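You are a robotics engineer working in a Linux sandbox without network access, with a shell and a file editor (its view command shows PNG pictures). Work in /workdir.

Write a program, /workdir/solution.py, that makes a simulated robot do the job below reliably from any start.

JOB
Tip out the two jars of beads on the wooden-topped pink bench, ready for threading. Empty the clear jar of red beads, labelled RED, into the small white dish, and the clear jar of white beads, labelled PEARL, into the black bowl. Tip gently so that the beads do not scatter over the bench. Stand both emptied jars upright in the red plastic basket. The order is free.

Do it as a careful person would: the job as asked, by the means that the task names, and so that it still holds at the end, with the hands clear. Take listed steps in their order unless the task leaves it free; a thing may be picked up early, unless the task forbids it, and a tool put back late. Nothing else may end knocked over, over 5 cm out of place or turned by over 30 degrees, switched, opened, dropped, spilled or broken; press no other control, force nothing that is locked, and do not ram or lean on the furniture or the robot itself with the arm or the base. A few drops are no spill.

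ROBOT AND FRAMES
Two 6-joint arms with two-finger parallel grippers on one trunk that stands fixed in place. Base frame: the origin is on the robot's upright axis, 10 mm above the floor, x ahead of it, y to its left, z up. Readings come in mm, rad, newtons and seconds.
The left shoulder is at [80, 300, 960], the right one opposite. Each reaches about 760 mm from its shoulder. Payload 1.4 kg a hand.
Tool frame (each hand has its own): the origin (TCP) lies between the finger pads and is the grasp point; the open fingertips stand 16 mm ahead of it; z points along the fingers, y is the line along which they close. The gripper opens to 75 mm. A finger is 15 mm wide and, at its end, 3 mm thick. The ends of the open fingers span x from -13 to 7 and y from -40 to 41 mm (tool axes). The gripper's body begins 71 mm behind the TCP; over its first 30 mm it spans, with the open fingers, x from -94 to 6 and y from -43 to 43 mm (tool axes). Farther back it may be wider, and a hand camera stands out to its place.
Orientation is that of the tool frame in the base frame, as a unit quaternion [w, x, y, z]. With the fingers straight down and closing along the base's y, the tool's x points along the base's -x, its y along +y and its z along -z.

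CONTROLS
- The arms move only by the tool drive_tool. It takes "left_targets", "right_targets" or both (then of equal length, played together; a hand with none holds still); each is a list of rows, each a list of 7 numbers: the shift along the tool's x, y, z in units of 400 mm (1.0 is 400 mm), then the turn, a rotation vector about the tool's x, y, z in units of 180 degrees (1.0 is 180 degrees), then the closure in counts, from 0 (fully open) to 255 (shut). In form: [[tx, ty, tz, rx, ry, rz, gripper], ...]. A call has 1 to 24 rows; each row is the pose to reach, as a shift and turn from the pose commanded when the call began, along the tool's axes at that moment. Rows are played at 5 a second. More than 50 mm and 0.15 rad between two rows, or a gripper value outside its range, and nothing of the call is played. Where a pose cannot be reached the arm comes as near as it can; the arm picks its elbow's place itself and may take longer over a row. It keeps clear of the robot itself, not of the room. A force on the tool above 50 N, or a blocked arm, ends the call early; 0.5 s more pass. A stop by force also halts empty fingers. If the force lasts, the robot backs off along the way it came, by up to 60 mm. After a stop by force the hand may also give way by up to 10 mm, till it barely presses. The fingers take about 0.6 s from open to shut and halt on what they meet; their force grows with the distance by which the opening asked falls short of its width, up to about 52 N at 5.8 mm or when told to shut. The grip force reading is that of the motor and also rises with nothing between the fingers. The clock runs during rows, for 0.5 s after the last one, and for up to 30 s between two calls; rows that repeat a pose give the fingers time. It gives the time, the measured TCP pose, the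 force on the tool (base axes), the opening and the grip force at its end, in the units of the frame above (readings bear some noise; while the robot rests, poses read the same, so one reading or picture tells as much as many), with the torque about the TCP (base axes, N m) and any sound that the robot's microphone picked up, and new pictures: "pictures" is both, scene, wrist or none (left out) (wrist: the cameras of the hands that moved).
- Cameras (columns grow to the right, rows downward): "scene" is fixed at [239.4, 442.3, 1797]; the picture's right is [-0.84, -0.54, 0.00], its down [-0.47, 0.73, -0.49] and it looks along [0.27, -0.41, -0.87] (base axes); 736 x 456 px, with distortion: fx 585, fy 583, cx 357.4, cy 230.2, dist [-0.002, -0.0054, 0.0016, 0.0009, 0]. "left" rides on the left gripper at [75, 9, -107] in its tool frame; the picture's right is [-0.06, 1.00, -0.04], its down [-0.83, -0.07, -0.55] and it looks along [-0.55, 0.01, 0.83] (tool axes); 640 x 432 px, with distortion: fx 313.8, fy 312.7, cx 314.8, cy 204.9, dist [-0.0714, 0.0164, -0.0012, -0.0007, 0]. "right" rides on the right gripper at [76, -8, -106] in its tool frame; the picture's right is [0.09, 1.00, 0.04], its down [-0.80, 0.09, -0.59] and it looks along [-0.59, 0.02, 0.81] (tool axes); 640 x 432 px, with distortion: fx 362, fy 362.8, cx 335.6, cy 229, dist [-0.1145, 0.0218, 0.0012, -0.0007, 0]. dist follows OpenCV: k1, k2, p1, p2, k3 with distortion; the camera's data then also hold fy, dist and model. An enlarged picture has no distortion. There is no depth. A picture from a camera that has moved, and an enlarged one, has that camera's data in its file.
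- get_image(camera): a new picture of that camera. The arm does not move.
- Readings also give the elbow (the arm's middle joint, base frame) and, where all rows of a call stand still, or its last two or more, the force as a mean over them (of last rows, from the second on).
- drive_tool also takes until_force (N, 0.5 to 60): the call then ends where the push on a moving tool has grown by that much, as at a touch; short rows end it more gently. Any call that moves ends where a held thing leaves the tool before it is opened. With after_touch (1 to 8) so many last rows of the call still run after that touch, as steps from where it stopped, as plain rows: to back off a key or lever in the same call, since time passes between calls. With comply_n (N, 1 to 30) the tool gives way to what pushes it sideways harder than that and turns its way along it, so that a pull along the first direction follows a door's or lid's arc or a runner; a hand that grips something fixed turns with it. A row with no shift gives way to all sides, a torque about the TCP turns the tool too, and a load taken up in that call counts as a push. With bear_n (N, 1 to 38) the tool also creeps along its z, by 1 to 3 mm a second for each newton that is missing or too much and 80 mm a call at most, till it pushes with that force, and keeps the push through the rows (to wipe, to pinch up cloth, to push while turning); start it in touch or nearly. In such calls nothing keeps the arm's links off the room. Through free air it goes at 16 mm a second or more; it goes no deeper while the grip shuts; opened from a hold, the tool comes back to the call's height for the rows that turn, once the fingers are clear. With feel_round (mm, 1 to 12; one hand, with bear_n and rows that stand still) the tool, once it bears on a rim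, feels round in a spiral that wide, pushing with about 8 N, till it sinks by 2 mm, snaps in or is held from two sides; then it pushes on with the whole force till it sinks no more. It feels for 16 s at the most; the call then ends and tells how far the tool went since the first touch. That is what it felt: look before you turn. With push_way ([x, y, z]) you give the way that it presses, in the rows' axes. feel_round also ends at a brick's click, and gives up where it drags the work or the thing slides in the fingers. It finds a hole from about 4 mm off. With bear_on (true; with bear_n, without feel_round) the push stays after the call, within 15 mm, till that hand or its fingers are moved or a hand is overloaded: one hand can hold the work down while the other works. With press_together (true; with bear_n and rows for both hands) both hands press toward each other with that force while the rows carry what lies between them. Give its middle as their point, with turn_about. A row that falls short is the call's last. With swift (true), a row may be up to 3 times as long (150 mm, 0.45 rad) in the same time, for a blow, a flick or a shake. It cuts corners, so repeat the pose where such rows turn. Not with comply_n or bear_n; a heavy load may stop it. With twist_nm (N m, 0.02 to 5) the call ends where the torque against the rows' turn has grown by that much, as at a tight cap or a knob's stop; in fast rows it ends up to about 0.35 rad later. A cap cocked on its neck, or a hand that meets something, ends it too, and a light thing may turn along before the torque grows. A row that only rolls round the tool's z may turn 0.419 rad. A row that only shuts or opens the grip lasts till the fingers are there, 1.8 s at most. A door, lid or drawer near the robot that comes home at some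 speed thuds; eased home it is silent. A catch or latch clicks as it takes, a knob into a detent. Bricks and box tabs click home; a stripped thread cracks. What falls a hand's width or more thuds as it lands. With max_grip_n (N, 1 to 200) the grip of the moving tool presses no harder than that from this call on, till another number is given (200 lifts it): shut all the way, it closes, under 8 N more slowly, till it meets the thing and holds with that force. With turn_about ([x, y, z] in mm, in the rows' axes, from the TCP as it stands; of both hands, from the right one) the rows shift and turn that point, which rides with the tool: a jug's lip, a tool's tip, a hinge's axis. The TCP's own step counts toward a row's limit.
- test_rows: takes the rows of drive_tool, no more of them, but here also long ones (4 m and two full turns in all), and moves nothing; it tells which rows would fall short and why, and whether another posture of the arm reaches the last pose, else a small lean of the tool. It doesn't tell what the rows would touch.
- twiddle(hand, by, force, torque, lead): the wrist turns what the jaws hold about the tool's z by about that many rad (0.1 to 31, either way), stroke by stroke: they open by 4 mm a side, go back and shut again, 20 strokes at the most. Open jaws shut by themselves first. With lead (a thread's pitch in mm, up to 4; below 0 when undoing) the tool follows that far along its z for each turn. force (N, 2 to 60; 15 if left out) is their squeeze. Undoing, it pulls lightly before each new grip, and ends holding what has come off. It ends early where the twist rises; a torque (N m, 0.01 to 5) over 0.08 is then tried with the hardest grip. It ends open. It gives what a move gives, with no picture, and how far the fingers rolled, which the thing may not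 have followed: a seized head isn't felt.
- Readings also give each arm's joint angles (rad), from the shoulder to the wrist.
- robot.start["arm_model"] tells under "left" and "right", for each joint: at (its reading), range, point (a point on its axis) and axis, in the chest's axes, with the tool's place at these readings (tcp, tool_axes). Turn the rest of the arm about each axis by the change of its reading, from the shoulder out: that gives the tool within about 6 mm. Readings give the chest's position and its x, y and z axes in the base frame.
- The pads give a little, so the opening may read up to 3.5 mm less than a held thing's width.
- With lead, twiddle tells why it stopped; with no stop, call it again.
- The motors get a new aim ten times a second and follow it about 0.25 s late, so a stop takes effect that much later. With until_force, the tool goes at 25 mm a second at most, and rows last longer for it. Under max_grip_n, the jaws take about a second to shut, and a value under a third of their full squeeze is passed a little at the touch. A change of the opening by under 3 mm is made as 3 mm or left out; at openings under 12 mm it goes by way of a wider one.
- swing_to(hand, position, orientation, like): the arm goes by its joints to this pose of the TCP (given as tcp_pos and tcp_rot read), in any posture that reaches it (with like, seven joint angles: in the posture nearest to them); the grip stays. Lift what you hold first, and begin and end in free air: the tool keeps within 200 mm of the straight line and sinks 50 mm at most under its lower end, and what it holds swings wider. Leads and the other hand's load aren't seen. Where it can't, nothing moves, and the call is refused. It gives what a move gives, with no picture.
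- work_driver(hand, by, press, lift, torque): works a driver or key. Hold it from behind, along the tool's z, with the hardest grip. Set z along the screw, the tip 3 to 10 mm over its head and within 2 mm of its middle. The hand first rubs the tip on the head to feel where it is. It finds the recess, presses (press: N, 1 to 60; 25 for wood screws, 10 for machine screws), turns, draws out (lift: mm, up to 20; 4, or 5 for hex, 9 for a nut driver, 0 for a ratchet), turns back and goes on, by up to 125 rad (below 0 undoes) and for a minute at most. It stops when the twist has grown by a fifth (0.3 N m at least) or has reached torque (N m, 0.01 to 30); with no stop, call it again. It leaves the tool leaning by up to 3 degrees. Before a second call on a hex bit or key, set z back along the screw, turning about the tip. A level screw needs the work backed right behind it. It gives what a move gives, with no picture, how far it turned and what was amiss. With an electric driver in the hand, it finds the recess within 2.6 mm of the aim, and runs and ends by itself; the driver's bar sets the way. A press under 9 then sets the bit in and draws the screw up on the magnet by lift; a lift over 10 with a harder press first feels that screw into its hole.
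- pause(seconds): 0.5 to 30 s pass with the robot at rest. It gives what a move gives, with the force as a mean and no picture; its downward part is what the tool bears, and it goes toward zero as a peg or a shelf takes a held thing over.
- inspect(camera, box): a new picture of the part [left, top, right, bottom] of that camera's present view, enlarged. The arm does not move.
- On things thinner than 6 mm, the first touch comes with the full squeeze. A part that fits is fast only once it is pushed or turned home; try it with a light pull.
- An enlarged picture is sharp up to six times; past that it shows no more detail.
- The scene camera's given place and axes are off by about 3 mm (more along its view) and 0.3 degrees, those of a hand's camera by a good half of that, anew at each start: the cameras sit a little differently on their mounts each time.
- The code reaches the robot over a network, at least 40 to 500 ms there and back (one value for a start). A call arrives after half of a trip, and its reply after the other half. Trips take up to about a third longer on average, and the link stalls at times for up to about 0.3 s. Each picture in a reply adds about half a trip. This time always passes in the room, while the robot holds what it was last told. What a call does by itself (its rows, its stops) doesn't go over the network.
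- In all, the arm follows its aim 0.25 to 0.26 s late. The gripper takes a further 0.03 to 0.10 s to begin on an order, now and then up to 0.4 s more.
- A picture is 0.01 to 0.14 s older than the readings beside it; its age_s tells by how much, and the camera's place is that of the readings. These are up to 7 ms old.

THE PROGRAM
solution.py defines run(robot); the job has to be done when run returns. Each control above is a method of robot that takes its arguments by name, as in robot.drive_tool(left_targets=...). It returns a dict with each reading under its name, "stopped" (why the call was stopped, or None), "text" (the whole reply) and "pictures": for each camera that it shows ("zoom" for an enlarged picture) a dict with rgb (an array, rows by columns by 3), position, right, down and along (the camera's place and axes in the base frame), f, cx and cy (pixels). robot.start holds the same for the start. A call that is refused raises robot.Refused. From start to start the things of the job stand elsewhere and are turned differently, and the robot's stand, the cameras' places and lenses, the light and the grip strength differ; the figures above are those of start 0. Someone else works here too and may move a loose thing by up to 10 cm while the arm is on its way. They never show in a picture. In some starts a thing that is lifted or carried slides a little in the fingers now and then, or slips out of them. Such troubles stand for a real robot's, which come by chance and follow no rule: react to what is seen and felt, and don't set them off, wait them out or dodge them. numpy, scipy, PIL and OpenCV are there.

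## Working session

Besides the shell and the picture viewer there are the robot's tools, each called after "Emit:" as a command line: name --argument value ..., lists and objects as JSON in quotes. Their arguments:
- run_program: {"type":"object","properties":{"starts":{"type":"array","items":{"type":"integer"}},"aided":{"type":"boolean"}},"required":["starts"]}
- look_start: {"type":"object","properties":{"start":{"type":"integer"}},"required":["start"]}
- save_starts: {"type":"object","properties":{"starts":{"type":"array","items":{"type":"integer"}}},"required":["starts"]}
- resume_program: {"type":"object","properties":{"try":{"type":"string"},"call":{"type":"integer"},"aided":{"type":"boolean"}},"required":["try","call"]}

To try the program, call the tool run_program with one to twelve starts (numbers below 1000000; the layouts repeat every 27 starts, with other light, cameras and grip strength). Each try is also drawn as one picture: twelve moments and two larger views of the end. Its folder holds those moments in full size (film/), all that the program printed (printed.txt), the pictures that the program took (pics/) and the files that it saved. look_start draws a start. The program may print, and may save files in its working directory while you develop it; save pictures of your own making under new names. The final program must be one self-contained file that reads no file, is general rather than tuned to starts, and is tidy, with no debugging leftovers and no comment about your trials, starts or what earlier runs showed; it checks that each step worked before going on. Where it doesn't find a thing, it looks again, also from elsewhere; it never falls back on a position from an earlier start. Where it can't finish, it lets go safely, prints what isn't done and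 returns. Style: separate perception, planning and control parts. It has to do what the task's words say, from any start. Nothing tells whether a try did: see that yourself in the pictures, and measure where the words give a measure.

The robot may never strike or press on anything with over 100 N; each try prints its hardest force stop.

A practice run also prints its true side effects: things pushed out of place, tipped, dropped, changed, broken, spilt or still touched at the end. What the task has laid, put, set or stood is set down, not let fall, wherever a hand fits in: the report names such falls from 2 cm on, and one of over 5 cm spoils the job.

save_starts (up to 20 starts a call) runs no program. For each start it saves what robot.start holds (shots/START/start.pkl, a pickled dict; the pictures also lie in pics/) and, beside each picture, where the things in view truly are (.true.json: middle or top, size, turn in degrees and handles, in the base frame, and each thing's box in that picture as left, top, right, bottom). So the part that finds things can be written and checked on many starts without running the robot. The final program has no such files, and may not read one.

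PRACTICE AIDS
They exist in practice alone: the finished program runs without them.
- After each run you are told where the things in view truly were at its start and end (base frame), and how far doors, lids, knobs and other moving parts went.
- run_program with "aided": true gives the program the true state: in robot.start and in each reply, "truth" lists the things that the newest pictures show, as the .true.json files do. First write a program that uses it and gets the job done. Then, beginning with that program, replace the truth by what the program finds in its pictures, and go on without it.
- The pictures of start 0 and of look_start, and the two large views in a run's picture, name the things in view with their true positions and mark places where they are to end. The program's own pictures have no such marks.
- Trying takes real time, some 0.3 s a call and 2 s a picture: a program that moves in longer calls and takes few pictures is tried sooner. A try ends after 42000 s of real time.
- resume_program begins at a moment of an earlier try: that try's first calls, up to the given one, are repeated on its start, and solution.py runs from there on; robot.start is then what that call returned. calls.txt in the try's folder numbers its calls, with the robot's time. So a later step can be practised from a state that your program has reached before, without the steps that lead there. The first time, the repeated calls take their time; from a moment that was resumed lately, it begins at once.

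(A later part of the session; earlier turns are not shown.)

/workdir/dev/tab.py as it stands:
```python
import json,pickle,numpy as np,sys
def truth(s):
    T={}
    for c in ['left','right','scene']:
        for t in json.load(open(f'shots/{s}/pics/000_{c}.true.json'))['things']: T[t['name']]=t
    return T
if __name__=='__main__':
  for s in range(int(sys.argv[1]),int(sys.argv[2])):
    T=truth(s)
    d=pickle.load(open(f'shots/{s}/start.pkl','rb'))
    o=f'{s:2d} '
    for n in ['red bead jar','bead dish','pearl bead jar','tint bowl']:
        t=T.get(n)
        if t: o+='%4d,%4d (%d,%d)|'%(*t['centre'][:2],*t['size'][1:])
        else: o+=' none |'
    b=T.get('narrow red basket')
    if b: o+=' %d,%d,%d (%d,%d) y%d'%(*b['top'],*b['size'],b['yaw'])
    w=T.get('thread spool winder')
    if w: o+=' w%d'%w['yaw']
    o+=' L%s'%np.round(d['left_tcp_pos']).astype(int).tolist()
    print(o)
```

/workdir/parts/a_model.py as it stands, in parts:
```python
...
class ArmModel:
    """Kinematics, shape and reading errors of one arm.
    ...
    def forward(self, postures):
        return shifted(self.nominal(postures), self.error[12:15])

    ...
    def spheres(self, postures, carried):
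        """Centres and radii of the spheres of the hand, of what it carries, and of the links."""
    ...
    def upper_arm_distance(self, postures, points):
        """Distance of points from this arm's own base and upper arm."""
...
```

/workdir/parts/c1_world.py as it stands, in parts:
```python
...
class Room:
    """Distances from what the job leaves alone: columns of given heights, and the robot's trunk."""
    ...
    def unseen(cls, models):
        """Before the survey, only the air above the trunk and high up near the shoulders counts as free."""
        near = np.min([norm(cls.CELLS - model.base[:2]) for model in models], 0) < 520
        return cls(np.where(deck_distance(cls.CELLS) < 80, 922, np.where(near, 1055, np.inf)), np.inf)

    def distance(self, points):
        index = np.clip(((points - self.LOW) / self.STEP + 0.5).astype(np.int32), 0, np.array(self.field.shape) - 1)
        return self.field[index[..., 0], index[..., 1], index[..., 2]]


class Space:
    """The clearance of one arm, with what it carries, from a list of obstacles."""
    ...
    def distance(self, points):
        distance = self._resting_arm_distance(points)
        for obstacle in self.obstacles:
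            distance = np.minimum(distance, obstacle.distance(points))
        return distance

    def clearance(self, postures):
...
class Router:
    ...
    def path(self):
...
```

```bash
cd /workdir && cat parts/a_model.py parts/b_perception.py
```

```text
"""Tip the two jars of beads into their dishes and stand the jars in the basket.

Perception  surveys the bench with all cameras, calibrates the arms against the
            pictures, finds the things of the job and maps everything else.
Planning    searches grasps, pours, places and paths for the best clearance.
Control     makes the soft arms follow those paths.
Job         runs the steps, looks again before each one and checks it afterwards.

Units are mm and rad, in the base frame; poses are 4 x 4 matrices.
"""
from dataclasses import dataclass, replace
from itertools import combinations, product

import cv2
import numpy as np
from scipy import ndimage
from scipy.spatial.transform import Rotation

DEG = np.pi / 180
UP = np.array([0.0, 0.0, 1.0])
HANDS = ("left", "right")


class StepFailed(Exception):
    """A step could not be done, or its check did not pass."""


# ------------------------------------------------------------------ geometry

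def norm(vectors):
    return np.sqrt((np.asarray(vectors) ** 2).sum(-1))


def unit(vectors):
    return vectors / np.maximum(norm(vectors), 1e-9)[..., None]


def stack(*coordinates):
    return np.stack(np.broadcast_arrays(*coordinates), -1).astype(float)


def level(heading):
    """The horizontal unit vector with this heading."""
    return stack(np.cos(heading), np.sin(heading), 0.0)


def bearing(vectors):
    return np.arctan2(vectors[..., 1], vectors[..., 0])


def rot(axis, angle):
    """Rotation matrices about the x, y or z axis (0, 1 or 2)."""
    matrix = np.zeros(np.shape(angle) + (3, 3))
    i, j = (axis + 1) % 3, (axis + 2) % 3
    matrix[..., axis, axis] = 1
    matrix[..., i, i] = matrix[..., j, j] = np.cos(angle)
    matrix[..., j, i] = np.sin(angle)
    matrix[..., i, j] = -matrix[..., j, i]
    return matrix


def from_rotvec(vector):
    return Rotation.from_rotvec(vector).as_matrix()


def to_rotvec(matrix):
    return Rotation.from_matrix(matrix).as_rotvec()


def pose(rotation, position):
    matrix = np.zeros(np.broadcast_shapes(np.shape(rotation)[:-2], np.shape(position)[:-1]) + (4, 4))
    matrix[..., :3, :3], matrix[..., :3, 3], matrix[..., 3, 3] = rotation, position, 1
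    return matrix


def shifted(poses, shift):
    return pose(poses[..., :3, :3], poses[..., :3, 3] + shift)


def inverse(poses):
    return np.linalg.inv(poses)


def apply(poses, points):
    """Points (n x 3) given in the frames of the poses, in the outer frame."""
    return points @ np.swapaxes(poses[..., :3, :3], -1, -2) + poses[..., None, :3, 3]


def straight(start, end, count=24):
    """Poses along the straight line between two poses."""
    share = np.linspace(0, 1, count)[:, None]
    turn = to_rotvec(start[:3, :3].T @ end[:3, :3])
    return pose(start[:3, :3] @ from_rotvec(share * turn), (1 - share) * start[:3, 3] + share * end[:3, 3])


def circle(radius, height, count):
    return radius * level(np.arange(count) * 2 * np.pi / count) + height * UP


def grid(*axes):
    """All combinations of the values, one axis of the result for each."""
    return stack(*np.meshgrid(*axes, indexing="ij"))


# --------------------------------------------------------------- robot model

class ArmModel:
    """Kinematics, shape and reading errors of one arm.

    A posture is the six true joint angles; the motors read slightly different ones.
    """

    # Joint offsets, sag per N m of weight, shift of the arm, turn and shift of the camera.
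    ERROR_MEAN = np.r_[np.zeros(6), np.array([0, 0.035, 0.05, 0.37, 1.2, 0]) * DEG, np.zeros(9)]
    ERROR_SPREAD = np.r_[np.array([0.5, 1, 1.5, 3, 2, 3, 0, 0.03, 0.05, 0.15, 0.5, 0]) * DEG,
                         [10] * 3, [0.2 * DEG] * 3, [2] * 3]
    LINK_RADII = np.array([38, 38, 40, 45, 38, 38, 38, 38, 38, 38])

    def __init__(self, start, hand):
        data = start["arm_model"][hand]
        self.hand = hand
        self.side = np.sign(data["axis"][0][2])
        points = np.array(data["point"]) + start["chest position"]
        tcp = np.array(data["tcp"]) + start["chest position"]
        at = self.motor_angles(data["at"])
        self.base = np.r_[points[0, :2], points[1, 2]]
        self.shoulder = norm(points[1, :2] - points[0, :2])
        self.upper, self.fore = norm(points[3] - points[1]), norm(points[4] - points[3])
        forearm = rot(2, -at[0]) @ (points[4] - points[3])
        self.crank = at[1] + at[2] - np.arctan2(forearm[0], forearm[2])
        wrist_axes = rot(2, at[0]) @ rot(1, at[1:4].sum())
        self.wrist = (points[5] - points[4]) @ wrist_axes[:, 2]
        tool_axes = wrist_axes @ rot(0, at[4]) @ rot(2, at[5])
        self.tool = tool_axes.T @ (tcp - points[4] - self.wrist * wrist_axes[:, 2])
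        self.low, self.high = np.sort([self.motor_angles(end) for end in np.transpose(data["range"])], 0)
        self.low[2] = self.crank + 0.12  # the elbow stays bent
        self.error = self.ERROR_MEAN.copy()
        self.mount = inverse(self.tool_reading(start)) @ camera_pose(start["pictures"][hand])
        self.hand_spheres = self._hand_spheres()

    def _hand_spheres(self):
        """Spheres (x, y, z, radius) in the tool frame that cover the open hand and its camera."""
        finger = [(0, 12, 4), (-2, 4, 5), (-10, -2, 5), (0, -8, 7), (-18, -14, 7), (-4, -24, 10), (-32, -28, 9),
                  (-20, -38, 12), (-7, -46, 14), (-50, -42, 10), (-8, -62, 15), (-32, -60, 15), (-56, -62, 14),
                  (-82, -64, 13)]
        spheres = [(x, side * (37 + r), z, r) for x, z, r in finger for side in (1, -1)]
        spheres += [(x, y, -80, 19) for x in (-78, -44, -10) for y in (26, -26)]
        spheres += [(-76, 0, -92, 22), (-12, 0, -80, 19)] + [(-44, 0, z, 31) for z in (-100, -125, -150, -175)]
        camera = self.mount[:3, 3] - 21 * self.mount[:3, 2]
        spheres += [(*point, 9) for point in np.linspace([-5, 0, -128], camera, 7)[:-1]] + [(*camera, 16)]
        return np.array(spheres, float)

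    def motor_angles(self, joints):
        """The robot's seven readings as six angles that turn alike on both arms."""
        return np.array([self.side * joints[0], joints[1], joints[3], joints[4],
                         self.side * (joints[5] - np.pi / 2), self.side * joints[6]])

    def tool_reading(self, reply):
        w, x, y, z = reply[f"{self.hand}_tcp_rot"]
        return pose(Rotation.from_quat([x, y, z, w]).as_matrix(), reply[f"{self.hand}_tcp_pos"])

    def _chain(self, angles):
        """Tool pose, the points shoulder, elbow, wrist and knuckle, and the wrist's axes."""
        outward = level(angles[..., 0])
        leans = (angles[..., 1], angles[..., 1] + angles[..., 2] - self.crank, angles[..., 1:4].sum(-1))
        points = [self.base + self.shoulder * outward]
        for length, lean in zip((self.upper, self.fore, self.wrist), leans):
            points.append(points[-1] + length * (np.sin(lean)[..., None] * outward + np.cos(lean)[..., None] * UP))
        wrist_axes = rot(2, angles[..., 0]) @ rot(1, leans[2])
        axes = wrist_axes @ rot(0, angles[..., 4]) @ rot(2, angles[..., 5])
        return pose(axes, points[-1] + axes @ self.tool), points, wrist_axes

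    def nominal(self, angles):
        """The tool pose that the robot itself reckons from these motor angles."""
        return self._chain(angles)[0]

    def jacobian(self, angles):
        """Tool shift (3 rows) and turn (3 rows) for each joint's turn."""
        here, there = self.nominal(angles), self.nominal(angles + 1e-4 * np.eye(6))
        return 1e4 * np.c_[there[:, :3, 3] - here[:3, 3], to_rotvec(there[:, :3, :3] @ here[:3, :3].T)].T

    def weight_torque(self, angles, load=0.0):
        """Joint torques (N m) from the arm's own weight and a load (N) at the tool."""
        def energy(at):
            tool, points, _ = self._chain(at)
            hand = apply(tool, np.array([[-44.0, 0, -100]]))[..., 0, :]
            weights = zip((12.3, 7.1, 6.1, 5.9, load), (*points[1:], hand, tool[..., :3, 3]))
            return sum(newtons * point[..., 2] / 1000 for newtons, point in weights)
        return 1e4 * (energy(angles)[..., None] - energy(angles[..., None, :] + 1e-4 * np.eye(6)))

    def misreading(self, angles, load=0.0):
        """True joint angles less motor angles."""
        return self.error[:6] + self.error[6:12] * self.weight_torque(angles, load)

    @property
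    def origin(self):
        return self.base + self.error[12:15]

    @property
    def mount_error(self):
        return pose(from_rotvec(self.error[15:18]), self.error[18:21])

    def forward(self, postures):
        return shifted(self.nominal(postures), self.error[12:15])

    def solve(self, tools):
        """Postures for tool poses. Out of reach the elbow is straight, which has no leeway."""
        axes = tools[..., :3, :3]
        knuckle = tools[..., :3, 3] - axes @ self.tool - self.origin
        swing = bearing(knuckle)
        local = rot(2, -swing) @ axes
        lean = np.arctan2(local[..., 0, 2], local[..., 2, 2]) % (2 * np.pi)
        out = norm(knuckle[..., :2]) - self.shoulder - self.wrist * np.sin(lean)
        up = knuckle[..., 2] - self.wrist * np.cos(lean)
        cosine = (out ** 2 + up ** 2 - self.upper ** 2 - self.fore ** 2) / (2 * self.upper * self.fore)
        bend = np.arccos(np.clip(cosine, -1, 1))
        lift = np.arctan2(out, up) - np.arctan2(self.fore * np.sin(bend), self.upper + self.fore * np.cos(bend))
        return stack(swing, lift, bend + self.crank, lean - lift - bend - self.crank,
                     np.arcsin(np.clip(-local[..., 1, 2], -1, 1)), np.arctan2(local[..., 1, 0], local[..., 1, 1]))

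    def leeway(self, postures):
        """How far the postures are from the nearest joint limit."""
        angles = postures - self.error[:6] - self.error[6:12] * [0, 9, 6, 1, 0, 0]
        spare = np.minimum(angles - self.low, self.high - angles).min(-1)
        return np.minimum(spare, postures[..., 2] - self.low[2])

    def spheres(self, postures, carried):
        """Centres and radii of the spheres of the hand, of what it carries, and of the links."""
        tool, (shoulder, elbow, wrist, knuckle), wrist_axes = self._chain(postures)
        back = -wrist_axes[..., 0]
        links = [knuckle + 65 * back, (knuckle + wrist) / 2 + 35 * back, wrist]
        links += [elbow + share * (wrist - elbow) for share in (0, 0.2, 0.4, 0.6, 0.8)]
        links += [shoulder + share * (elbow - shoulder) for share in (0.6, 0.8)]
        riding = np.r_[self.hand_spheres, carried]
        centres = np.concatenate([apply(tool, riding[:, :3]), np.stack(links, -2)], -2)
        return centres + self.error[12:15], np.r_[riding[:, 3], self.LINK_RADII]

    def upper_arm_distance(self, postures, points):
        """Distance of points from this arm's own base and upper arm."""
        shoulder, elbow = (point[..., None, :] + self.error[12:15] for point in self._chain(postures)[1][:2])
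        along = np.clip(((points - shoulder) * (elbow - shoulder)).sum(-1) / self.upper ** 2, 0, 1)
        upper_arm = norm(points - shoulder - along[..., None] * (elbow - shoulder)) - 35
        offset = points - self.origin
        return np.minimum(upper_arm, np.hypot(norm(offset[..., :2]), np.maximum(offset[..., 2], 0)) - 50)


def camera_pose(picture):
    left, _, right = np.linalg.svd(np.c_[picture["right"], picture["down"], picture["along"]])
    return pose(left @ right, picture["position"])


# ---------------------------------------------------------------- perception

def sample(image, pixels):
    """Bilinear samples of an image at pixels (... x 2); zero outside of it."""
    flat = pixels.reshape(-1, 2).astype(np.float32)
    padded = np.r_[flat, np.zeros((1024 - len(flat) % 1024, 2), np.float32)].reshape(-1, 1024, 2)
    values = cv2.remap(image, padded, None, cv2.INTER_LINEAR)
    return values.reshape((-1,) + image.shape[2:])[:len(flat)].reshape(pixels.shape[:-1] + image.shape[2:])


class View:
    """A picture and its camera."""

    def __init__(self, picture):
        self.rgb = picture["rgb"]
        self.pose = camera_pose(picture)
        self.focus = np.array([picture["f"], picture.get("fy", picture["f"])])
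        self.centre = np.array([picture["cx"], picture["cy"]])
        self.distortion = np.array(picture.get("dist", np.zeros(5)), float)
        self.clear = np.zeros(self.rgb.shape[:2], np.float32)  # 1 where the robot hides nothing
        self.clear[3:-3, 3:-3] = 1

    def project(self, points):
        return self.project_local((points - self.pose[:3, 3]) @ self.pose[:3, :3])

    def project_local(self, points):
        depth = np.maximum(points[..., 2], 1e-3)
        x, y = np.clip(points[..., 0] / depth, -9, 9), np.clip(points[..., 1] / depth, -9, 9)
        k1, k2, p1, p2, k3 = self.distortion
        r2 = np.minimum(x * x + y * y, 2.5)
        gain = 1 + r2 * (k1 + r2 * (k2 + r2 * k3))
        return self.centre + self.focus * stack(x * gain + 2 * p1 * x * y + p2 * (r2 + 2 * x * x),
                                                y * gain + 2 * p2 * x * y + p1 * (r2 + 2 * y * y))

    def hide(self, centres, radii):
        """Mark the pixels that these spheres cover."""
        for centre, radius in zip(centres, radii):
            ray = centre - self.pose[:3, 3]
            if ray @ self.pose[:3, 2] > radius:
                across = unit(np.cross(ray, self.pose[:3, 1]))
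                axes = np.c_[across, np.cross(unit(ray), across), unit(ray)]
                outline = self.project(apply(pose(axes, centre), circle(radius, 0, 12)))
                cv2.fillPoly(self.clear, [np.int32(outline)], 0)


class HandView(View):
    """A picture from a hand's camera, whose pose follows from the arm's model."""

    def __init__(self, picture, model, angles, link_angles, load):
        super().__init__(picture)
        picture['state'] = (model.hand, angles, link_angles, load, model.error.copy())  #dbg
        self.model, self.angles = model, link_angles
        self.torque = model.weight_torque(angles, load)
        self.mount = inverse(model.nominal(angles)) @ self.pose
        self.locate(np.zeros(6))
        self.hide(apply(self.tool, model.hand_spheres[:, :3]), 1.25 * model.hand_spheres[:, 3] + 2)

    def locate(self, play):
        error = self.model.error
        self.tool = self.model.forward(self.angles + error[:6] + error[6:12] * self.torque + play)
        self.pose = self.tool @ self.mount @ self.model.mount_error
```

```bash
cd /workdir && cat parts/c1_world.py parts/d_control.py dev/e5.py dev/harness.py dev/fake.py
```

```text
# ------------------------------------------------------------------ planning

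REST = np.array([0.0, -1.0, 2.25, 1.25, 0.0, 0.0])  # folded over the trunk, out of the scene camera's way
NOTHING = np.zeros((0, 4))


def corner_distance(first, second):
    """Signed distance from the region in which both signed distances are negative."""
    return np.hypot(np.maximum(first, 0), np.maximum(second, 0)) + np.minimum(np.maximum(first, second), 0)


def deck_distance(points):
    """Horizontal distance from the deck on which the arms stand."""
    return corner_distance(np.abs(points[..., 0] - 68) - 137, np.abs(points[..., 1]) - 445)


class Room:
    """Distances from what the job leaves alone: columns of given heights, and the robot's trunk."""

    STEP = 6.0
    LOW, HIGH = np.array([-300.0, -1150, 820]), np.array([1000.0, 1150, 1500])
    CELLS = grid(np.arange(LOW[0], HIGH[0], STEP), np.arange(LOW[1], HIGH[1], STEP))

    def __init__(self, tops, ceilings):
        heights = np.arange(self.LOW[2], self.HIGH[2], self.STEP)
        tops = np.where(deck_distance(self.CELLS) < 0, 922, tops)
        mast = norm(self.CELLS - [-25, 0])
        tops = np.where(mast < 35, np.inf, tops)
        ceilings = np.where(mast < 150, 1380, ceilings)
        free = (heights > tops[..., None]) & (heights < ceilings[..., None])
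        self.field = np.float32((ndimage.distance_transform_edt(free) - 0.5) * self.STEP)

    @classmethod
    def unseen(cls, models):
        """Before the survey, only the air above the trunk and high up near the shoulders counts as free."""
        near = np.min([norm(cls.CELLS - model.base[:2]) for model in models], 0) < 520
        return cls(np.where(deck_distance(cls.CELLS) < 80, 922, np.where(near, 1055, np.inf)), np.inf)

    def distance(self, points):
        index = np.clip(((points - self.LOW) / self.STEP + 0.5).astype(np.int32), 0, np.array(self.field.shape) - 1)
        return self.field[index[..., 0], index[..., 1], index[..., 2]]


class Space:
    """The clearance of one arm, with what it carries, from a list of obstacles."""

    def __init__(self, model, obstacles, carried=NOTHING):
        self.model, self.obstacles, self.carried = model, obstacles, carried

    def _resting_arm_distance(self, points):
        sideways = np.abs(points[..., 1] + self.model.base[1]) - 70
        return corner_distance(corner_distance(points[..., 0] - 260, sideways), points[..., 2] - 1320)

    def distance(self, points):
        distance = self._resting_arm_distance(points)
        for obstacle in self.obstacles:
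            distance = np.minimum(distance, obstacle.distance(points))
        return distance

    def clearance(self, postures):
        flat = np.reshape(postures, (-1, 6))
        result = np.empty(len(flat))
        riding = len(self.model.hand_spheres) + len(self.carried)
        for first in range(0, len(flat), 500):
            part = flat[first:first + 500]
            centres, radii = self.model.spheres(part, self.carried)
            gaps = self.distance(centres) - radii
            own = self.model.upper_arm_distance(part, centres[:, :riding]) - radii[:riding]
            result[first:first + 500] = np.minimum(gaps.min(1), own.min(1))
        return result.reshape(np.shape(postures)[:-1])


class Router:
    """Finds a path between two postures by growing a random tree from each."""

    REACH = np.array([500.0, 450, 400, 240, 170, 130])  # about how far a joint's turn moves the hand

    def __init__(self, space, start, goal, upright=None):
        """`upright` is a direction in the tool frame that has to keep pointing up."""
        self.space, self.model, self.upright = space, space.model, upright
        self.ends = np.array([start, goal])
        self.end_clearance = space.clearance(self.ends)
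        self.least_leeway = min(0.04, self.model.leeway(self.ends).min() - 1e-6)
        self.most_tilt = max(30 * DEG, self._tilt(self.ends).max() + 2 * DEG)
        self.margin = 0.0
        self.random = np.random.default_rng(0)

    def _tilt(self, postures):
        if self.upright is None:
            return np.zeros(len(postures))
        return np.arccos(np.clip(self.model.nominal(postures)[:, 2, :3] @ self.upright, -1, 1))

    def _valid(self, postures):
        away = norm((postures[:, None] - self.ends) * self.REACH)
        needed = np.minimum(self.margin, (self.end_clearance - 4 + 0.15 * away).min(1))
        return ((self.space.clearance(postures) >= needed) & (self._tilt(postures) <= self.most_tilt)
                & (self.model.leeway(postures) >= self.least_leeway))

    def _advance(self, start, aim):
        """The last valid posture on the way to the aim, and whether it is the aim."""
        line = np.linspace(start, aim, int(norm((aim - start) * self.REACH) / 10) + 2)
        valid = self._valid(line)
        return (aim, True) if valid.all() else (line[max(int(0.8 * valid.argmin()) - 1, 0)], False)

    def _waypoints(self, count):
        """Random valid postures: the ends' tool poses, raised, turned and moved about."""
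        tools = self.model.forward(self.ends)
        end = self.random.integers(0, 2, count)
        spread = self.random.uniform(0, 1, (count, 1))
        share = self.random.uniform(0, 1, (count, 1)) * spread
        places = (1 - share) * tools[end, :3, 3] + share * tools[1 - end, :3, 3]
        places += spread * self.random.normal([0, 0, 100], [130, 130, 100], (count, 3))
        turns = rot(2, spread[:, 0] * self.random.normal(0, 1, count))
        postures = self.model.solve(pose(turns @ tools[end, :3, :3], places))
        postures = np.clip(postures + spread * self.random.normal(0, 0.12, (count, 6)),
                           self.model.low + 0.12, self.model.high - 0.12)
        return postures[self._valid(postures)]

    def _connect(self):
        if self._advance(*self.ends)[1]:
            return list(self.ends)
        trees = [[[end]] for end in self.ends]  # each node is the whole branch that leads to it

        def grow(tree, aim):
            branch = tree[norm((np.array([node[-1] for node in tree]) - aim) * self.REACH).argmin()]
            reached, arrived = self._advance(branch[-1], aim)
            tree.append(branch + [reached])
            return arrived

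        for turn, aim in enumerate(self._waypoints(3000)[:500]):
            grow(trees[turn % 2], aim)
            if grow(trees[1 - turn % 2], trees[turn % 2][-1][-1]):
                return trees[0][-1] + trees[1][-1][::-1][1:]
        return None

    def _shorten(self, path):
        path = [posture for a, b in zip(path, path[1:]) for posture in np.linspace(a, b, 5)[:-1]] + [path[-1]]
        for _ in range(40):
            first, last = np.sort(self.random.integers(0, len(path), 2))
            if last > first + 1 and self._advance(path[first], path[last])[1]:
                path = path[:first + 1] + path[last:]

    def path(self):
        for self.margin in (40.0, 28.0, 18.0, 10.0):
            path = self._connect()
            if path is not None:
                say('route', self.margin, self.end_clearance.round(), len(path))  #dbg
                return self._shorten(path)
        raise StepFailed(f"the {self.model.hand} arm has no free path")


def plan_lookouts(space, camera, middle, count, seed=0):
    """Unlike postures from which the hand's camera sees the bench around `middle`."""
    model = space.model
    random = np.random.default_rng(seed)
    postures = random.uniform([-1, -0.9, 0.7, -0.5, -1.1, -1.8], [1, 0.8, 2.5, 1.4, 1.1, 1.8], (40000, 6))
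    postures[:, 0] += bearing(middle - model.origin)
    cameras = model.forward(postures) @ model.mount
    facing = (unit(middle - cameras[:, :3, 3]) * cameras[:, :3, 2]).sum(1) > 0.8
    postures, cameras = postures[facing], cameras[facing]
    spots = middle + np.r_[circle(90, 0, 6), circle(170, 60, 10), circle(250, 0, 14)]
    seen = sample(camera.clear, camera.project_local(apply(inverse(cameras), spots))).mean(1)
    rays = cameras[:, :3, 3] - middle
    worth = seen + 0.6 * unit(rays)[:, 2] - norm(rays) / 2500
    worth[(space.clearance(postures) < 30) | (model.leeway(postures) < 0.1)] = -np.inf
    traits = np.c_[cameras[:, :3, 3] / 150, postures[:, 3:] * [1, 1.5, 0.7]]
    novelty = np.full(len(postures), 2.5)
    chosen = []
    for _ in range(count):
        chosen.append((worth + 0.25 * novelty).argmax())
        novelty = np.minimum(novelty, norm(traits - traits[chosen[-1]]))
    return sorted(postures[chosen], key=lambda posture: posture[5])


# ------------------------------------------------------------------- control

class Arm:
    """Drives one arm along paths of postures, making up for its friction and its give."""

    STIFFNESS = np.array([80.0, 80, 80, 40, 20, 20])  # N m per rad
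    SWING_PLAY = 0.15 * DEG                           # of the first joint, to each side

    def __init__(self, robot, hand):
        self.robot, self.hand = robot, hand
        self.model = ArmModel(robot.start, hand)
        self.reply = robot.start
        self.command = self.model.tool_reading(robot.start)
        self.closure = 0
        self.load = 0.0
        self.drag = np.zeros(6)  # -1 to 1: the way in which each joint last pushed against its friction
        self.trim = np.zeros(6)
        self.swing = self.angles[0]

    @property
    def angles(self):
        return self.model.motor_angles(self.reply[f"{self.hand}_joint angles"])

    @property
    def link_angles(self):
        """The motor angles with the play of the first joint taken up."""
        return np.r_[self.swing, self.angles[1:]]

    @property
    def posture(self):
        return self.link_angles + self.model.misreading(self.angles, self.load)

    @property
    def tool(self):
        return self.model.forward(self.posture)

    @property
    def opening(self):
        return self.reply[f"{self.hand}_opening"]

    def _take(self, reply):
        self.reply = reply
        self.swing = np.clip(self.swing, self.angles[0] - self.SWING_PLAY, self.angles[0] + self.SWING_PLAY)

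    def _play(self, commands, **options):
        steps = inverse(self.command) @ commands
        rows = np.c_[steps[:, :3, 3] / 400, to_rotvec(steps[:, :3, :3]) / np.pi, np.full(len(steps), self.closure)]
        self._take(self.robot.drive_tool(**{f"{self.hand}_targets": rows.tolist()}, **options))
        self.command = commands[-1]
        if self.reply["stopped"] or "out of reach" in self.reply["text"]:
            reason = self.reply["stopped"] or "a pose was out of reach"
            say('STOP', self.reply["text"])  #dbg
            self._regain_command()
            raise StepFailed(f"the {self.hand} arm stopped: {reason}")

    def _regain_command(self):
        """After an interrupted call, make the commanded pose a known one again."""
        self.command = self.model.tool_reading(self.reply)
        self.drag, self.trim = np.zeros(6), np.zeros(6)
        try:
            self._take(self.robot.swing_to(hand=self.hand, position=self.reply[f"{self.hand}_tcp_pos"],
                                           orientation=self.reply[f"{self.hand}_tcp_rot"]))
        except self.robot.Refused:
            pass

    def _commands(self, angles):
        """Tool poses to command so that the motors come to these angles."""
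        own, loaded = self.model.weight_torque(angles), self.model.weight_torque(angles, self.load)
        friction = ([4, 2, 2, 6, 7, 5] + np.abs(loaded) * [0, 1.2, 1.2, 0, 0, 0]) / 1000
        drags = []
        for step in np.diff(np.r_[[self.angles], angles], axis=0):
            self.drag = np.clip(self.drag + step / 0.005, -1, 1)
            drags.append(self.drag)
        aims = angles + friction * drags - (loaded - own) / self.STIFFNESS + self.trim
        return self.model.nominal(np.clip(aims, self.model.low + 0.01, self.model.high - 0.01))

    def _learn(self, wanted):
        """Trim the commands by the part of the joints' lag that shows at the tool."""
        jacobian = self.model.jacobian(wanted) * np.c_[[1, 1, 1, 200, 200, 200]]
        effect = jacobian.T @ jacobian
        lag = np.linalg.solve(effect + 40 ** 2 * np.eye(6), effect @ (wanted - self.angles))
        self.trim = np.clip(0.95 * self.trim + 0.5 * lag, -0.03, 0.03)

    def _run(self, postures, learn):
        angles = postures - self.model.misreading(postures, self.load)
        angles[:, 0] += np.clip(np.diff(np.r_[self.swing, angles[:, 0]]) * 20, -self.SWING_PLAY, self.SWING_PLAY)
        self._play(self._commands(angles))
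        if learn:
            self._learn(angles[-1])
        self.reply['want'] = (postures[-1], self.posture, self.trim, self.drag, self.load)  #dbg

    def follow(self, path, pace=25.0, learn=True):
        """Move through the postures, by about `pace` mm a row, easing in and out."""
        path = np.r_[[self.posture], np.reshape(path, (-1, 6))]
        path = np.concatenate([np.linspace(a, b, 12) for a, b in zip(path, path[1:])])
        tools = self.model.nominal(path)
        moves = inverse(tools[:-1]) @ tools[1:]
        way = np.r_[0, np.cumsum(np.maximum(norm(moves[:, :3, 3]), 300 * norm(to_rotvec(moves[:, :3, :3]))))]
        count = int(way[-1] / pace) + 2
        strides = np.r_[0.5, np.ones(count - 2), 0.5]
        stations = np.cumsum(strides) * way[-1] / strides.sum()
        rows = stack(*(np.interp(stations, way, joint) for joint in path.T))
        for part in np.array_split(rows, -(-count // 20)):
            self._run(part, learn)

    def move_straight(self, tool, pace=12.0, learn=True):
        path = self.model.solve(straight(self.tool, tool))[1:]
        if self.model.leeway(path[-1]) < -0.1:
            raise StepFailed(f"the {self.hand} hand cannot reach its aim")
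        self.follow(path, pace, learn)

    def settle(self, tool, tolerance=3.0, tries=3):
        """Nudge the tool until it rests within the tolerance of the pose."""
        for _ in range(tries):
            if norm(self.tool[:3, 3] - tool[:3, 3]) <= tolerance:
                break
            self.move_straight(tool)

    def grip(self, newtons):
        self.closure = 255
        self._play(np.array([self.command] * 7), max_grip_n=newtons)

    def release(self):
        self.closure = 0
        self._play(np.array([self.command] * 4))

    def look(self):
        picture = self.robot.get_image(camera=self.hand)["pictures"][self.hand]
        return HandView(picture, self.model, self.angles, self.link_angles, self.load)

def run(robot):
    arms={h:Arm(robot,h) for h in HANDS}
    room=Room.unseen([a.model for a in arms.values()]); say('room')
    for a in arms.values():
        T=a.tool; h=bearing(T[:3,3]-a.model.origin)
        m=pose(rot(2,h)@rot(1,172*DEG),np.r_[T[:2,3],990]); e=pose(rot(2,h)@rot(1,140*DEG),np.r_[T[:2,3],1110])
        p=a.model.solve(np.r_[straight(T,m),straight(m,e)]); say(a.model.leeway(p).min())
        a.follow(np.r_[p,Router(Space(a.model,[room]),p[-1],REST).path()],33); say((a.posture-REST)*1000)
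    r=robot.get_image(camera='scene'); H,W=r['pictures']['scene']['rgb'].shape[:2]
    for i in range(3):
        for j in range(3): robot.inspect(camera='scene',box=[int(j*.325*W),int(i*.325*H),int((j*.325+.35)*W),int((i*.325+.35)*H)])
    T={t['name']:t for t in robot.start['truth']+r['truth']}
    mid=np.mean([T[n]['centre'] for n in ['red bead jar','pearl bead jar','bead dish','tint bowl'] if n in T]+[T['narrow red basket']['top']],0); mid[2]=850
    for a in arms.values():
        sp=Space(a.model,[room]); cam=a.look()
        for q in plan_lookouts(sp,cam,mid,6)+[REST]:
            a.follow(Router(sp,a.posture,q).path(),33); say(np.degrees(q).round(),((a.posture-q)*1000).round(),(a.tool-a.model.forward(q))[:3,3].round(1))
            if q is not REST: a.look()
import pickle, time, traceback
np.set_printoptions(suppress=True, linewidth=220, precision=2)
_LOG = None
_T0 = time.time()
def say(*a):
    print('%4d' % (time.time() - _T0), *a, file=_LOG, flush=True)
class Rec:
    def __init__(s, robot): s.r = robot; s.log = [('start', {}, robot.start)]; s.start = robot.start; s.Refused = robot.Refused
    def __getattr__(s, n):
        def f(**k):
            r = getattr(s.r, n)(**k); s.log.append((n, k, r)); return r
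        return f
if 'run' in globals():
    _run = run
    def run(robot):
        global _LOG, REC
        _LOG = open('dbg.txt', 'w'); REC = robot = Rec(robot)
        try: _run(robot)
        except Exception: say(traceback.format_exc()); print('CRASH', traceback.format_exc()[-300:])
        finally: pickle.dump(robot.log, open('log.pkl', 'wb'))
import pickle,sys,numpy as np,os
sys.path.insert(0,'/workdir'); import solution as S
from scipy.spatial.transform import Rotation
class Fake:
    Refused=KeyError
    def __init__(s,st):
        s.start=st; s.m={h:S.ArmModel(st,h) for h in S.HANDS}; s.c={h:s.m[h].tool_reading(st) for h in S.HANDS}; s.r=dict(st); s.n=0
    def drive_tool(s,**k):
        for h in S.HANDS:
            if h+'_targets' in k:
                R=np.array(k[h+'_targets']); T=np.r_[[s.c[h]],s.c[h]@S.pose(S.from_rotvec(R[:,3:6]*np.pi),R[:,:3]*400)]; D=S.inverse(T[:-1])@T[1:]; s.n+=len(R)+3
                assert len(R)<=24 and S.norm(D[:,:3,3]).max()<50 and S.norm(S.to_rotvec(D[:,:3,:3])).max()<.15
                s.c[h]=T[-1]; m=s.m[h]; a=m.solve(T[-1]); s.r=dict(s.r); s.r[h+'_joint angles']=[m.side*a[0],a[1],0,a[2],a[3],m.side*a[4]+np.pi/2,m.side*a[5]]
        return s.r
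    def get_image(s,camera): return s.start
    def inspect(s,**k): return s.start
st=pickle.load(open(sys.argv[1],'rb'))[0][2]; os.chdir('/tmp'); f=Fake(st); S.run(f); print(open('dbg.txt').read(),f.n/5)
```

```bash
cd /workdir && rm -f dev/calv*.pkl dev/hull.npy && cat > dev/t9.py <<'E'
import pickle,sys,numpy as np
sys.path.insert(0,'/workdir'); import solution as S
st=pickle.load(open('shots/0/start.pkl','rb'))
ms=[S.ArmModel(st,h) for h in S.HANDS]; room=S.Room.unseen(ms); m=ms[0]
print(m.low,m.high)
sp=S.Space(m,[room])
for q in ([0,-1,2.25,1.25,0,0],[0,-1,2.1,1.1,0,0],[0,-1,2.0,1.2,0,0],[0,-1.1,2.2,.9,0,0],[0,-1.2,2.2,1.0,0,0],[0,-1.3,2.2,1.0,0,0],[0,-1.3,2.0,1.3,0,0]):
    q=np.array(q,float); c,r=m.spheres(q[None],S.NOTHING); g=sp.distance(c)-r; own=m.upper_arm_distance(q[None],c[:,:len(m.hand_spheres)])-r[:len(m.hand_spheres)]
    print(q,sp.clearance(q),g.min(),g.argmin(),own.min(),own.argmin(),'tcp',m.forward(q)[:3,3].round(),'xmax',(c[0,:,0]+r).max().round(),'xmin',(c[0,:,0]-r).min().round(),'zmax',(c[0,:,2]+r).max().round())
E
python3 dev/t9.py; python3 dev/tab.py 0 27
```

```text
[-3.02 -1.54  0.36 -1.54 -1.54 -2.06] [2.58 2.06 3.05 1.54 1.54 2.06]
[ 0.   -1.    2.25  1.25  0.    0.  ] 0.3735466003417969 0.3735466003417969 50 14.483088278914153 46 tcp [ 180.  300. 1018.] xmax 220.0 xmin -187.0 zmax 1277.0
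[ 0.  -1.   2.1  1.1  0.   0. ] 0.3735466003417969 0.3735466003417969 50 53.554399632974466 46 tcp [ 217.  300. 1090.] xmax 231.0 xmin -187.0 zmax 1314.0
[ 0.  -1.   2.   1.2  0.   0. ] 0.3735466003417969 0.3735466003417969 50 59.50244181658516 46 tcp [ 200.  300. 1109.] xmax 213.0 xmin -187.0 zmax 1333.0
[ 0.  -1.1  2.2  0.9  0.   0. ] -24.0 -24.0 50 54.262204866989364 46 tcp [ 236.  300. 1104.] xmax 251.0 xmin -200.0 zmax 1311.0
[ 0.  -1.2  2.2  1.   0.   0. ] -48.0 -48.0 50 45.203271209054634 46 tcp [ 208.  300. 1098.] xmax 223.0 xmin -211.0 zmax 1305.0
[ 0.  -1.3  2.2  1.   0.   0. ] -48.0 -48.0 50 43.42897744773144 46 tcp [ 193.  300. 1111.] xmax 209.0 xmin -219.0 zmax 1306.0
[ 0.  -1.3  2.   1.3  0.   0. ] -48.0 -48.0 50 49.41978059444993 46 tcp [ 138.  300. 1117.] xmax 152.0 xmin -219.0 zmax 1323.0
 0  653,  28 (70,100)| 394, 139 (88,40)| 814, 195 (70,100)| 504,  25 (98,55)| 458,-219,844 (158,248) y171 w-92 L[399, 297, 885]
 1  784, 110 (70,100)| 373, 198 (88,40)| 729, 224 (70,100)| 502, 202 (98,55)| 406,-67,854 (158,248) y-83 w-85 L[393, 303, 892]
 2  804, 231 (70,100)| 447, 229 (88,40)| 744, 167 (70,100)| 576, 207 (98,55)| 385,-97,847 (150,235) y14 w-95 L[302, 300, 891]
 3  768, 100 (70,100)| 390, 171 (88,40)| 726, -22 (70,100)| 378,   8 (98,55)| 429,-239,859 (158,248) y-168 w-89 L[397, 300, 885]
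 4  562, 268 (70,100)| 401, 313 (88,40)| 794, 271 (70,100)| 405, 123 (98,55)| 426,-97,850 (148,233) y-85 L[397, 301, 886]
 5  263,-865 (70,100)| 447,-515 (88,40)| 366,-929 (70,100)| 331,-704 (98,55)| 21,-605,846 (158,248) y-88 L[396, 302, 886]
 6  689, 180 (70,100)| 574, 109 (88,40)| 734,  53 (70,100)| 405, 182 (98,55)| 439,-254,860 (158,248) y4 w-84 L[397, 299, 886]
 7  758, 148 (70,100)| 396, 139 (88,40)| 642, -13 (70,100)| 515,   7 (98,55)| 443,-258,851 (158,248) y-161 w-89 L[398, 298, 886]
 8  742, 107 (70,100)| 424, 128 (88,40)| 717, -71 (70,100)| 533,  11 (98,55)| 475,-225,861 (158,248) y-18 w-93 L[395, 300, 889]
 9  614,  55 (70,100)| 419, 239 (88,40)| 816, 161 (70,100)| 506,  72 (98,55)| 463,-175,861 (158,248) y178 w-91 L[398, 300, 886]
10  816, 160 (70,100)| 446, 156 (88,40)| 718,  24 (70,100)| 479, -54 (98,55)| 521,-290,862 (158,248) y177 w-92 L[397, 303, 885]
11  821, 286 (70,100)| 512,  17 (88,40)| 605,  87 (70,100)| 462, 152 (98,55)| 512,-204,851 (158,248) y-161 w-84 L[394, 301, 892]
12  686, 173 (70,100)| 361, 186 (88,40)| 782, 292 (70,100)| 514, 167 (98,55)| 437,-61,851 (158,248) y95 w-84 L[397, 300, 885]
13  724, 246 (70,100)| 415,  88 (88,40)| 604,  47 (70,100)| 385, 207 (98,55)| 389,-123,855 (164,258) y-178 L[306, 302, 884]
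14  701,  23 (70,100)| 390, 166 (88,40)| 794, 155 (70,100)| 432, -48 (98,55)| 426,-264,853 (158,248) y170 w-89 L[398, 297, 886]
15  342, 923 (70,100)|  89, 621 (88,40)| 407, 782 (70,100)| 281, 654 (98,55)| 378,416,844 (161,253) y36 w-46 L[300, 244, 886]
16  774, -89 (70,100)| 396, 110 (88,40)| 728,  60 (70,100)| 433, -20 (98,55)| 402,-314,848 (158,248) y172 w-95 L[398, 300, 885]
17  606,  32 (70,100)| 432,  94 (88,40)| 753, -51 (70,100)| 429, -43 (98,55)| 414,-318,850 (158,248) y-165 w-96 L[398, 297, 887]
18  752, 126 (70,100)| 386, 118 (88,40)| 577, -58 (70,100)| 420, -24 (98,55)| 412,-237,854 (158,248) y171 w-95 L[397, 303, 891]
19  817, 305 (70,100)| 422, 288 (88,40)| 681,  35 (70,100)| 431, 122 (98,55)| 459,-113,857 (158,248) y-2 w-89 L[307, 298, 885]
20  779, -39 (70,100)| 418, 103 (88,40)| 723, 144 (70,100)| 556,  32 (98,55)| 433,-211,848 (158,248) y170 w-94 L[398, 302, 885]
21  683, -18 (70,100)| 460, 140 (88,40)| 796,  64 (70,100)| 444, -53 (98,55)| 449,-290,854 (158,248) y171 w-95 L[397, 300, 888]
22  663, 733 (70,100)| 369, 476 (88,40)| 523, 568 (70,100)| 492, 374 (98,55)| 590,177,845 (158,248) y-129 w-51 L[398, 302, 884]
23  791, 146 (70,100)| 558,  43 (88,40)| 740, -70 (70,100)| 418, 121 (98,55)| 420,-204,858 (158,248) y-167 w-92 L[399, 296, 885]
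24  773,   5 (70,100)| 429, 148 (88,40)| 724,-128 (70,100)| 467, -11 (98,55)| 427,-297,858 (158,248) y-179 w-96 L[397, 302, 884]
25  784, 172 (70,100)| 463, -22 (88,40)| 678, -76 (70,100)| 432, 123 (98,55)| 480,-284,856 (158,248) y25 w-85 L[397, 299, 886]
26  811, 186 (70,100)| 426, 226 (88,40)| 605,  25 (70,100)| 426,  98 (98,55)| 441,-139,851 (158,248) y-1 w-92 L[306, 301, 885]
```

View /workdir/dev/m0.png

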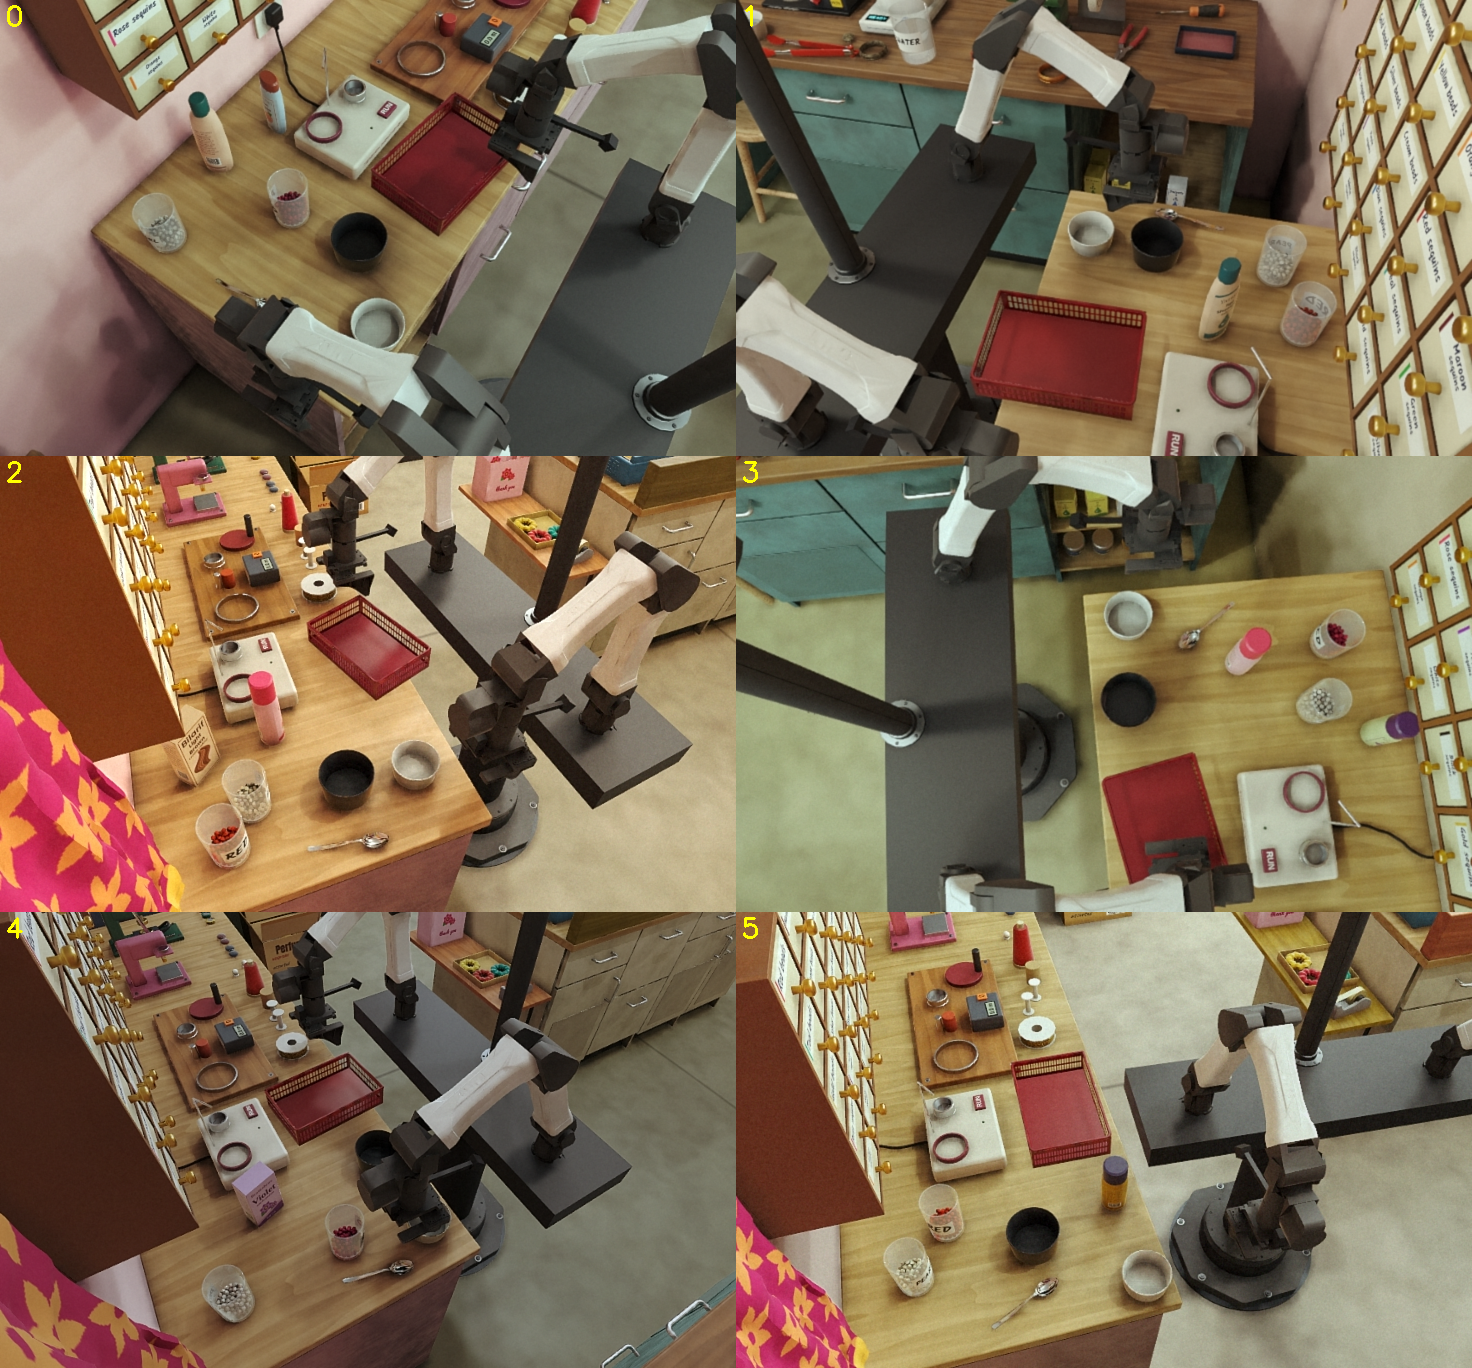

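```bash
cd /workdir && sed -i 's/^REST = np.array(\[0.0, -1.0, 2.25, 1.25, 0.0, 0.0\])/REST = np.array([0.0, -0.9, 2.0, 1.2, 0.0, 0.0])/' parts/c1_world.py && cat parts/a_model.py parts/b_perception.py parts/c1_world.py parts/d_control.py dev/e5.py dev/harness.py > solution.py && python3 dev/fake.py runs/004_start0/log.pkl | tail -40
```

```text
   1 room
   1 0.26688213126259197
   1 route 40.0 [41. 28.] 2
   1 [ 4.   -4.27  7.52  6.   -6.67 -5.  ]
   1 0.30884105625023994
   1 route 40.0 [41. 28.] 2
   1 [ 4.   -4.27  7.53  6.   -6.61  2.  ]
   1 route 40.0 [28. 66.] 2
   1 [-53.  -3.  80.  76.  -7. -97.] [ -7.   9. -11.   3.  -4.  -3.] [-0.  -2.5  0.5]
   1 route 40.0 [66. 36.] 2
   1 [ -1. -49. 109.  48.  53. -95.] [ 5. -6.  9. -9. 11.  8.] [-1.5 -0.1 -0.5]
   1 route 40.0 [36. 44.] 2
   1 [ -2.  20.  64.  76.  49. -90.] [ -4.  12. -10.   7.  -7.   4.] [ 1.4 -1.3 -3.1]
   1 route 40.0 [41. 35.] 19
   1 [-68. -36. 127.  72. -30.   5.] [-1. -3.  5. -4. -2.  2.] [ 0.1  0.1 -0.7]
   1 route 40.0 [35. 66.] 7
   2 [-55.   3.  81.  79. -51.  93.] [-1.  5. -1. -7. -2.  2.] [ 1.1 -1.9 -0.5]
   2 route 40.0 [ 66. 134.] 2
   2 [ 11. -13.  72.  62.  13.  96.] [  7. -11.  -2.  -4.  13.   1.] [-3.2 -0.3  5.2]
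   2 route 40.0 [134.  28.] 2
   2 [  0. -52. 115.  69.   0.   0.] [-4. -5. 14.  9. -7. -9.] [-2.9  0.2 -5.6]
   2 route 40.0 [28. 79.] 8
   2 [ 50. -36.  84.  62.  39. -96.] [ 2. -1.  3. -5.  6. -3.] [ 0.2 -0.3  0.5]
   2 route 40.0 [79. 67.] 2
   2 [ 31.   9.  49.  74.  22. -94.] [ -7.  11. -11.   9. -10.   8.] [ 1.9 -0.3 -2.8]
   2 route 40.0 [61. 64.] 2
   2 [  4.  -8.  86.  54. -18. -90.] [-3. -8.  6. -5. -5.  4.] [-1.3 -0.5  1.4]
   2 route 40.0 [65. 44.] 2
   2 [ 59.  20.  64.  76.  49. -90.] [  6.  14. -12.   9.  11.   2.] [-0.2  2.9 -0.6]
   2 route 40.0 [44. 40.] 4
   2 [57. -2. 81. 72. 12. 55.] [ 5. -4. 11. -4. -4. -9.] [-2.7  0.2 -2.1]
   2 route 40.0 [45. 62.] 6
   2 [  7.   3.  81.  79. -51.  93.] [-5. 13.  6. -3. -3.  6.] [ 3.9 -1.1 -5.1]
   2 route 40.0 [62. 28.] 3
   2 [  0. -52. 115.  69.   0.   0.] [-1. -4.  2. -1.  6. -3.] [-0.3 -1.4  0. ]
 76.8
```

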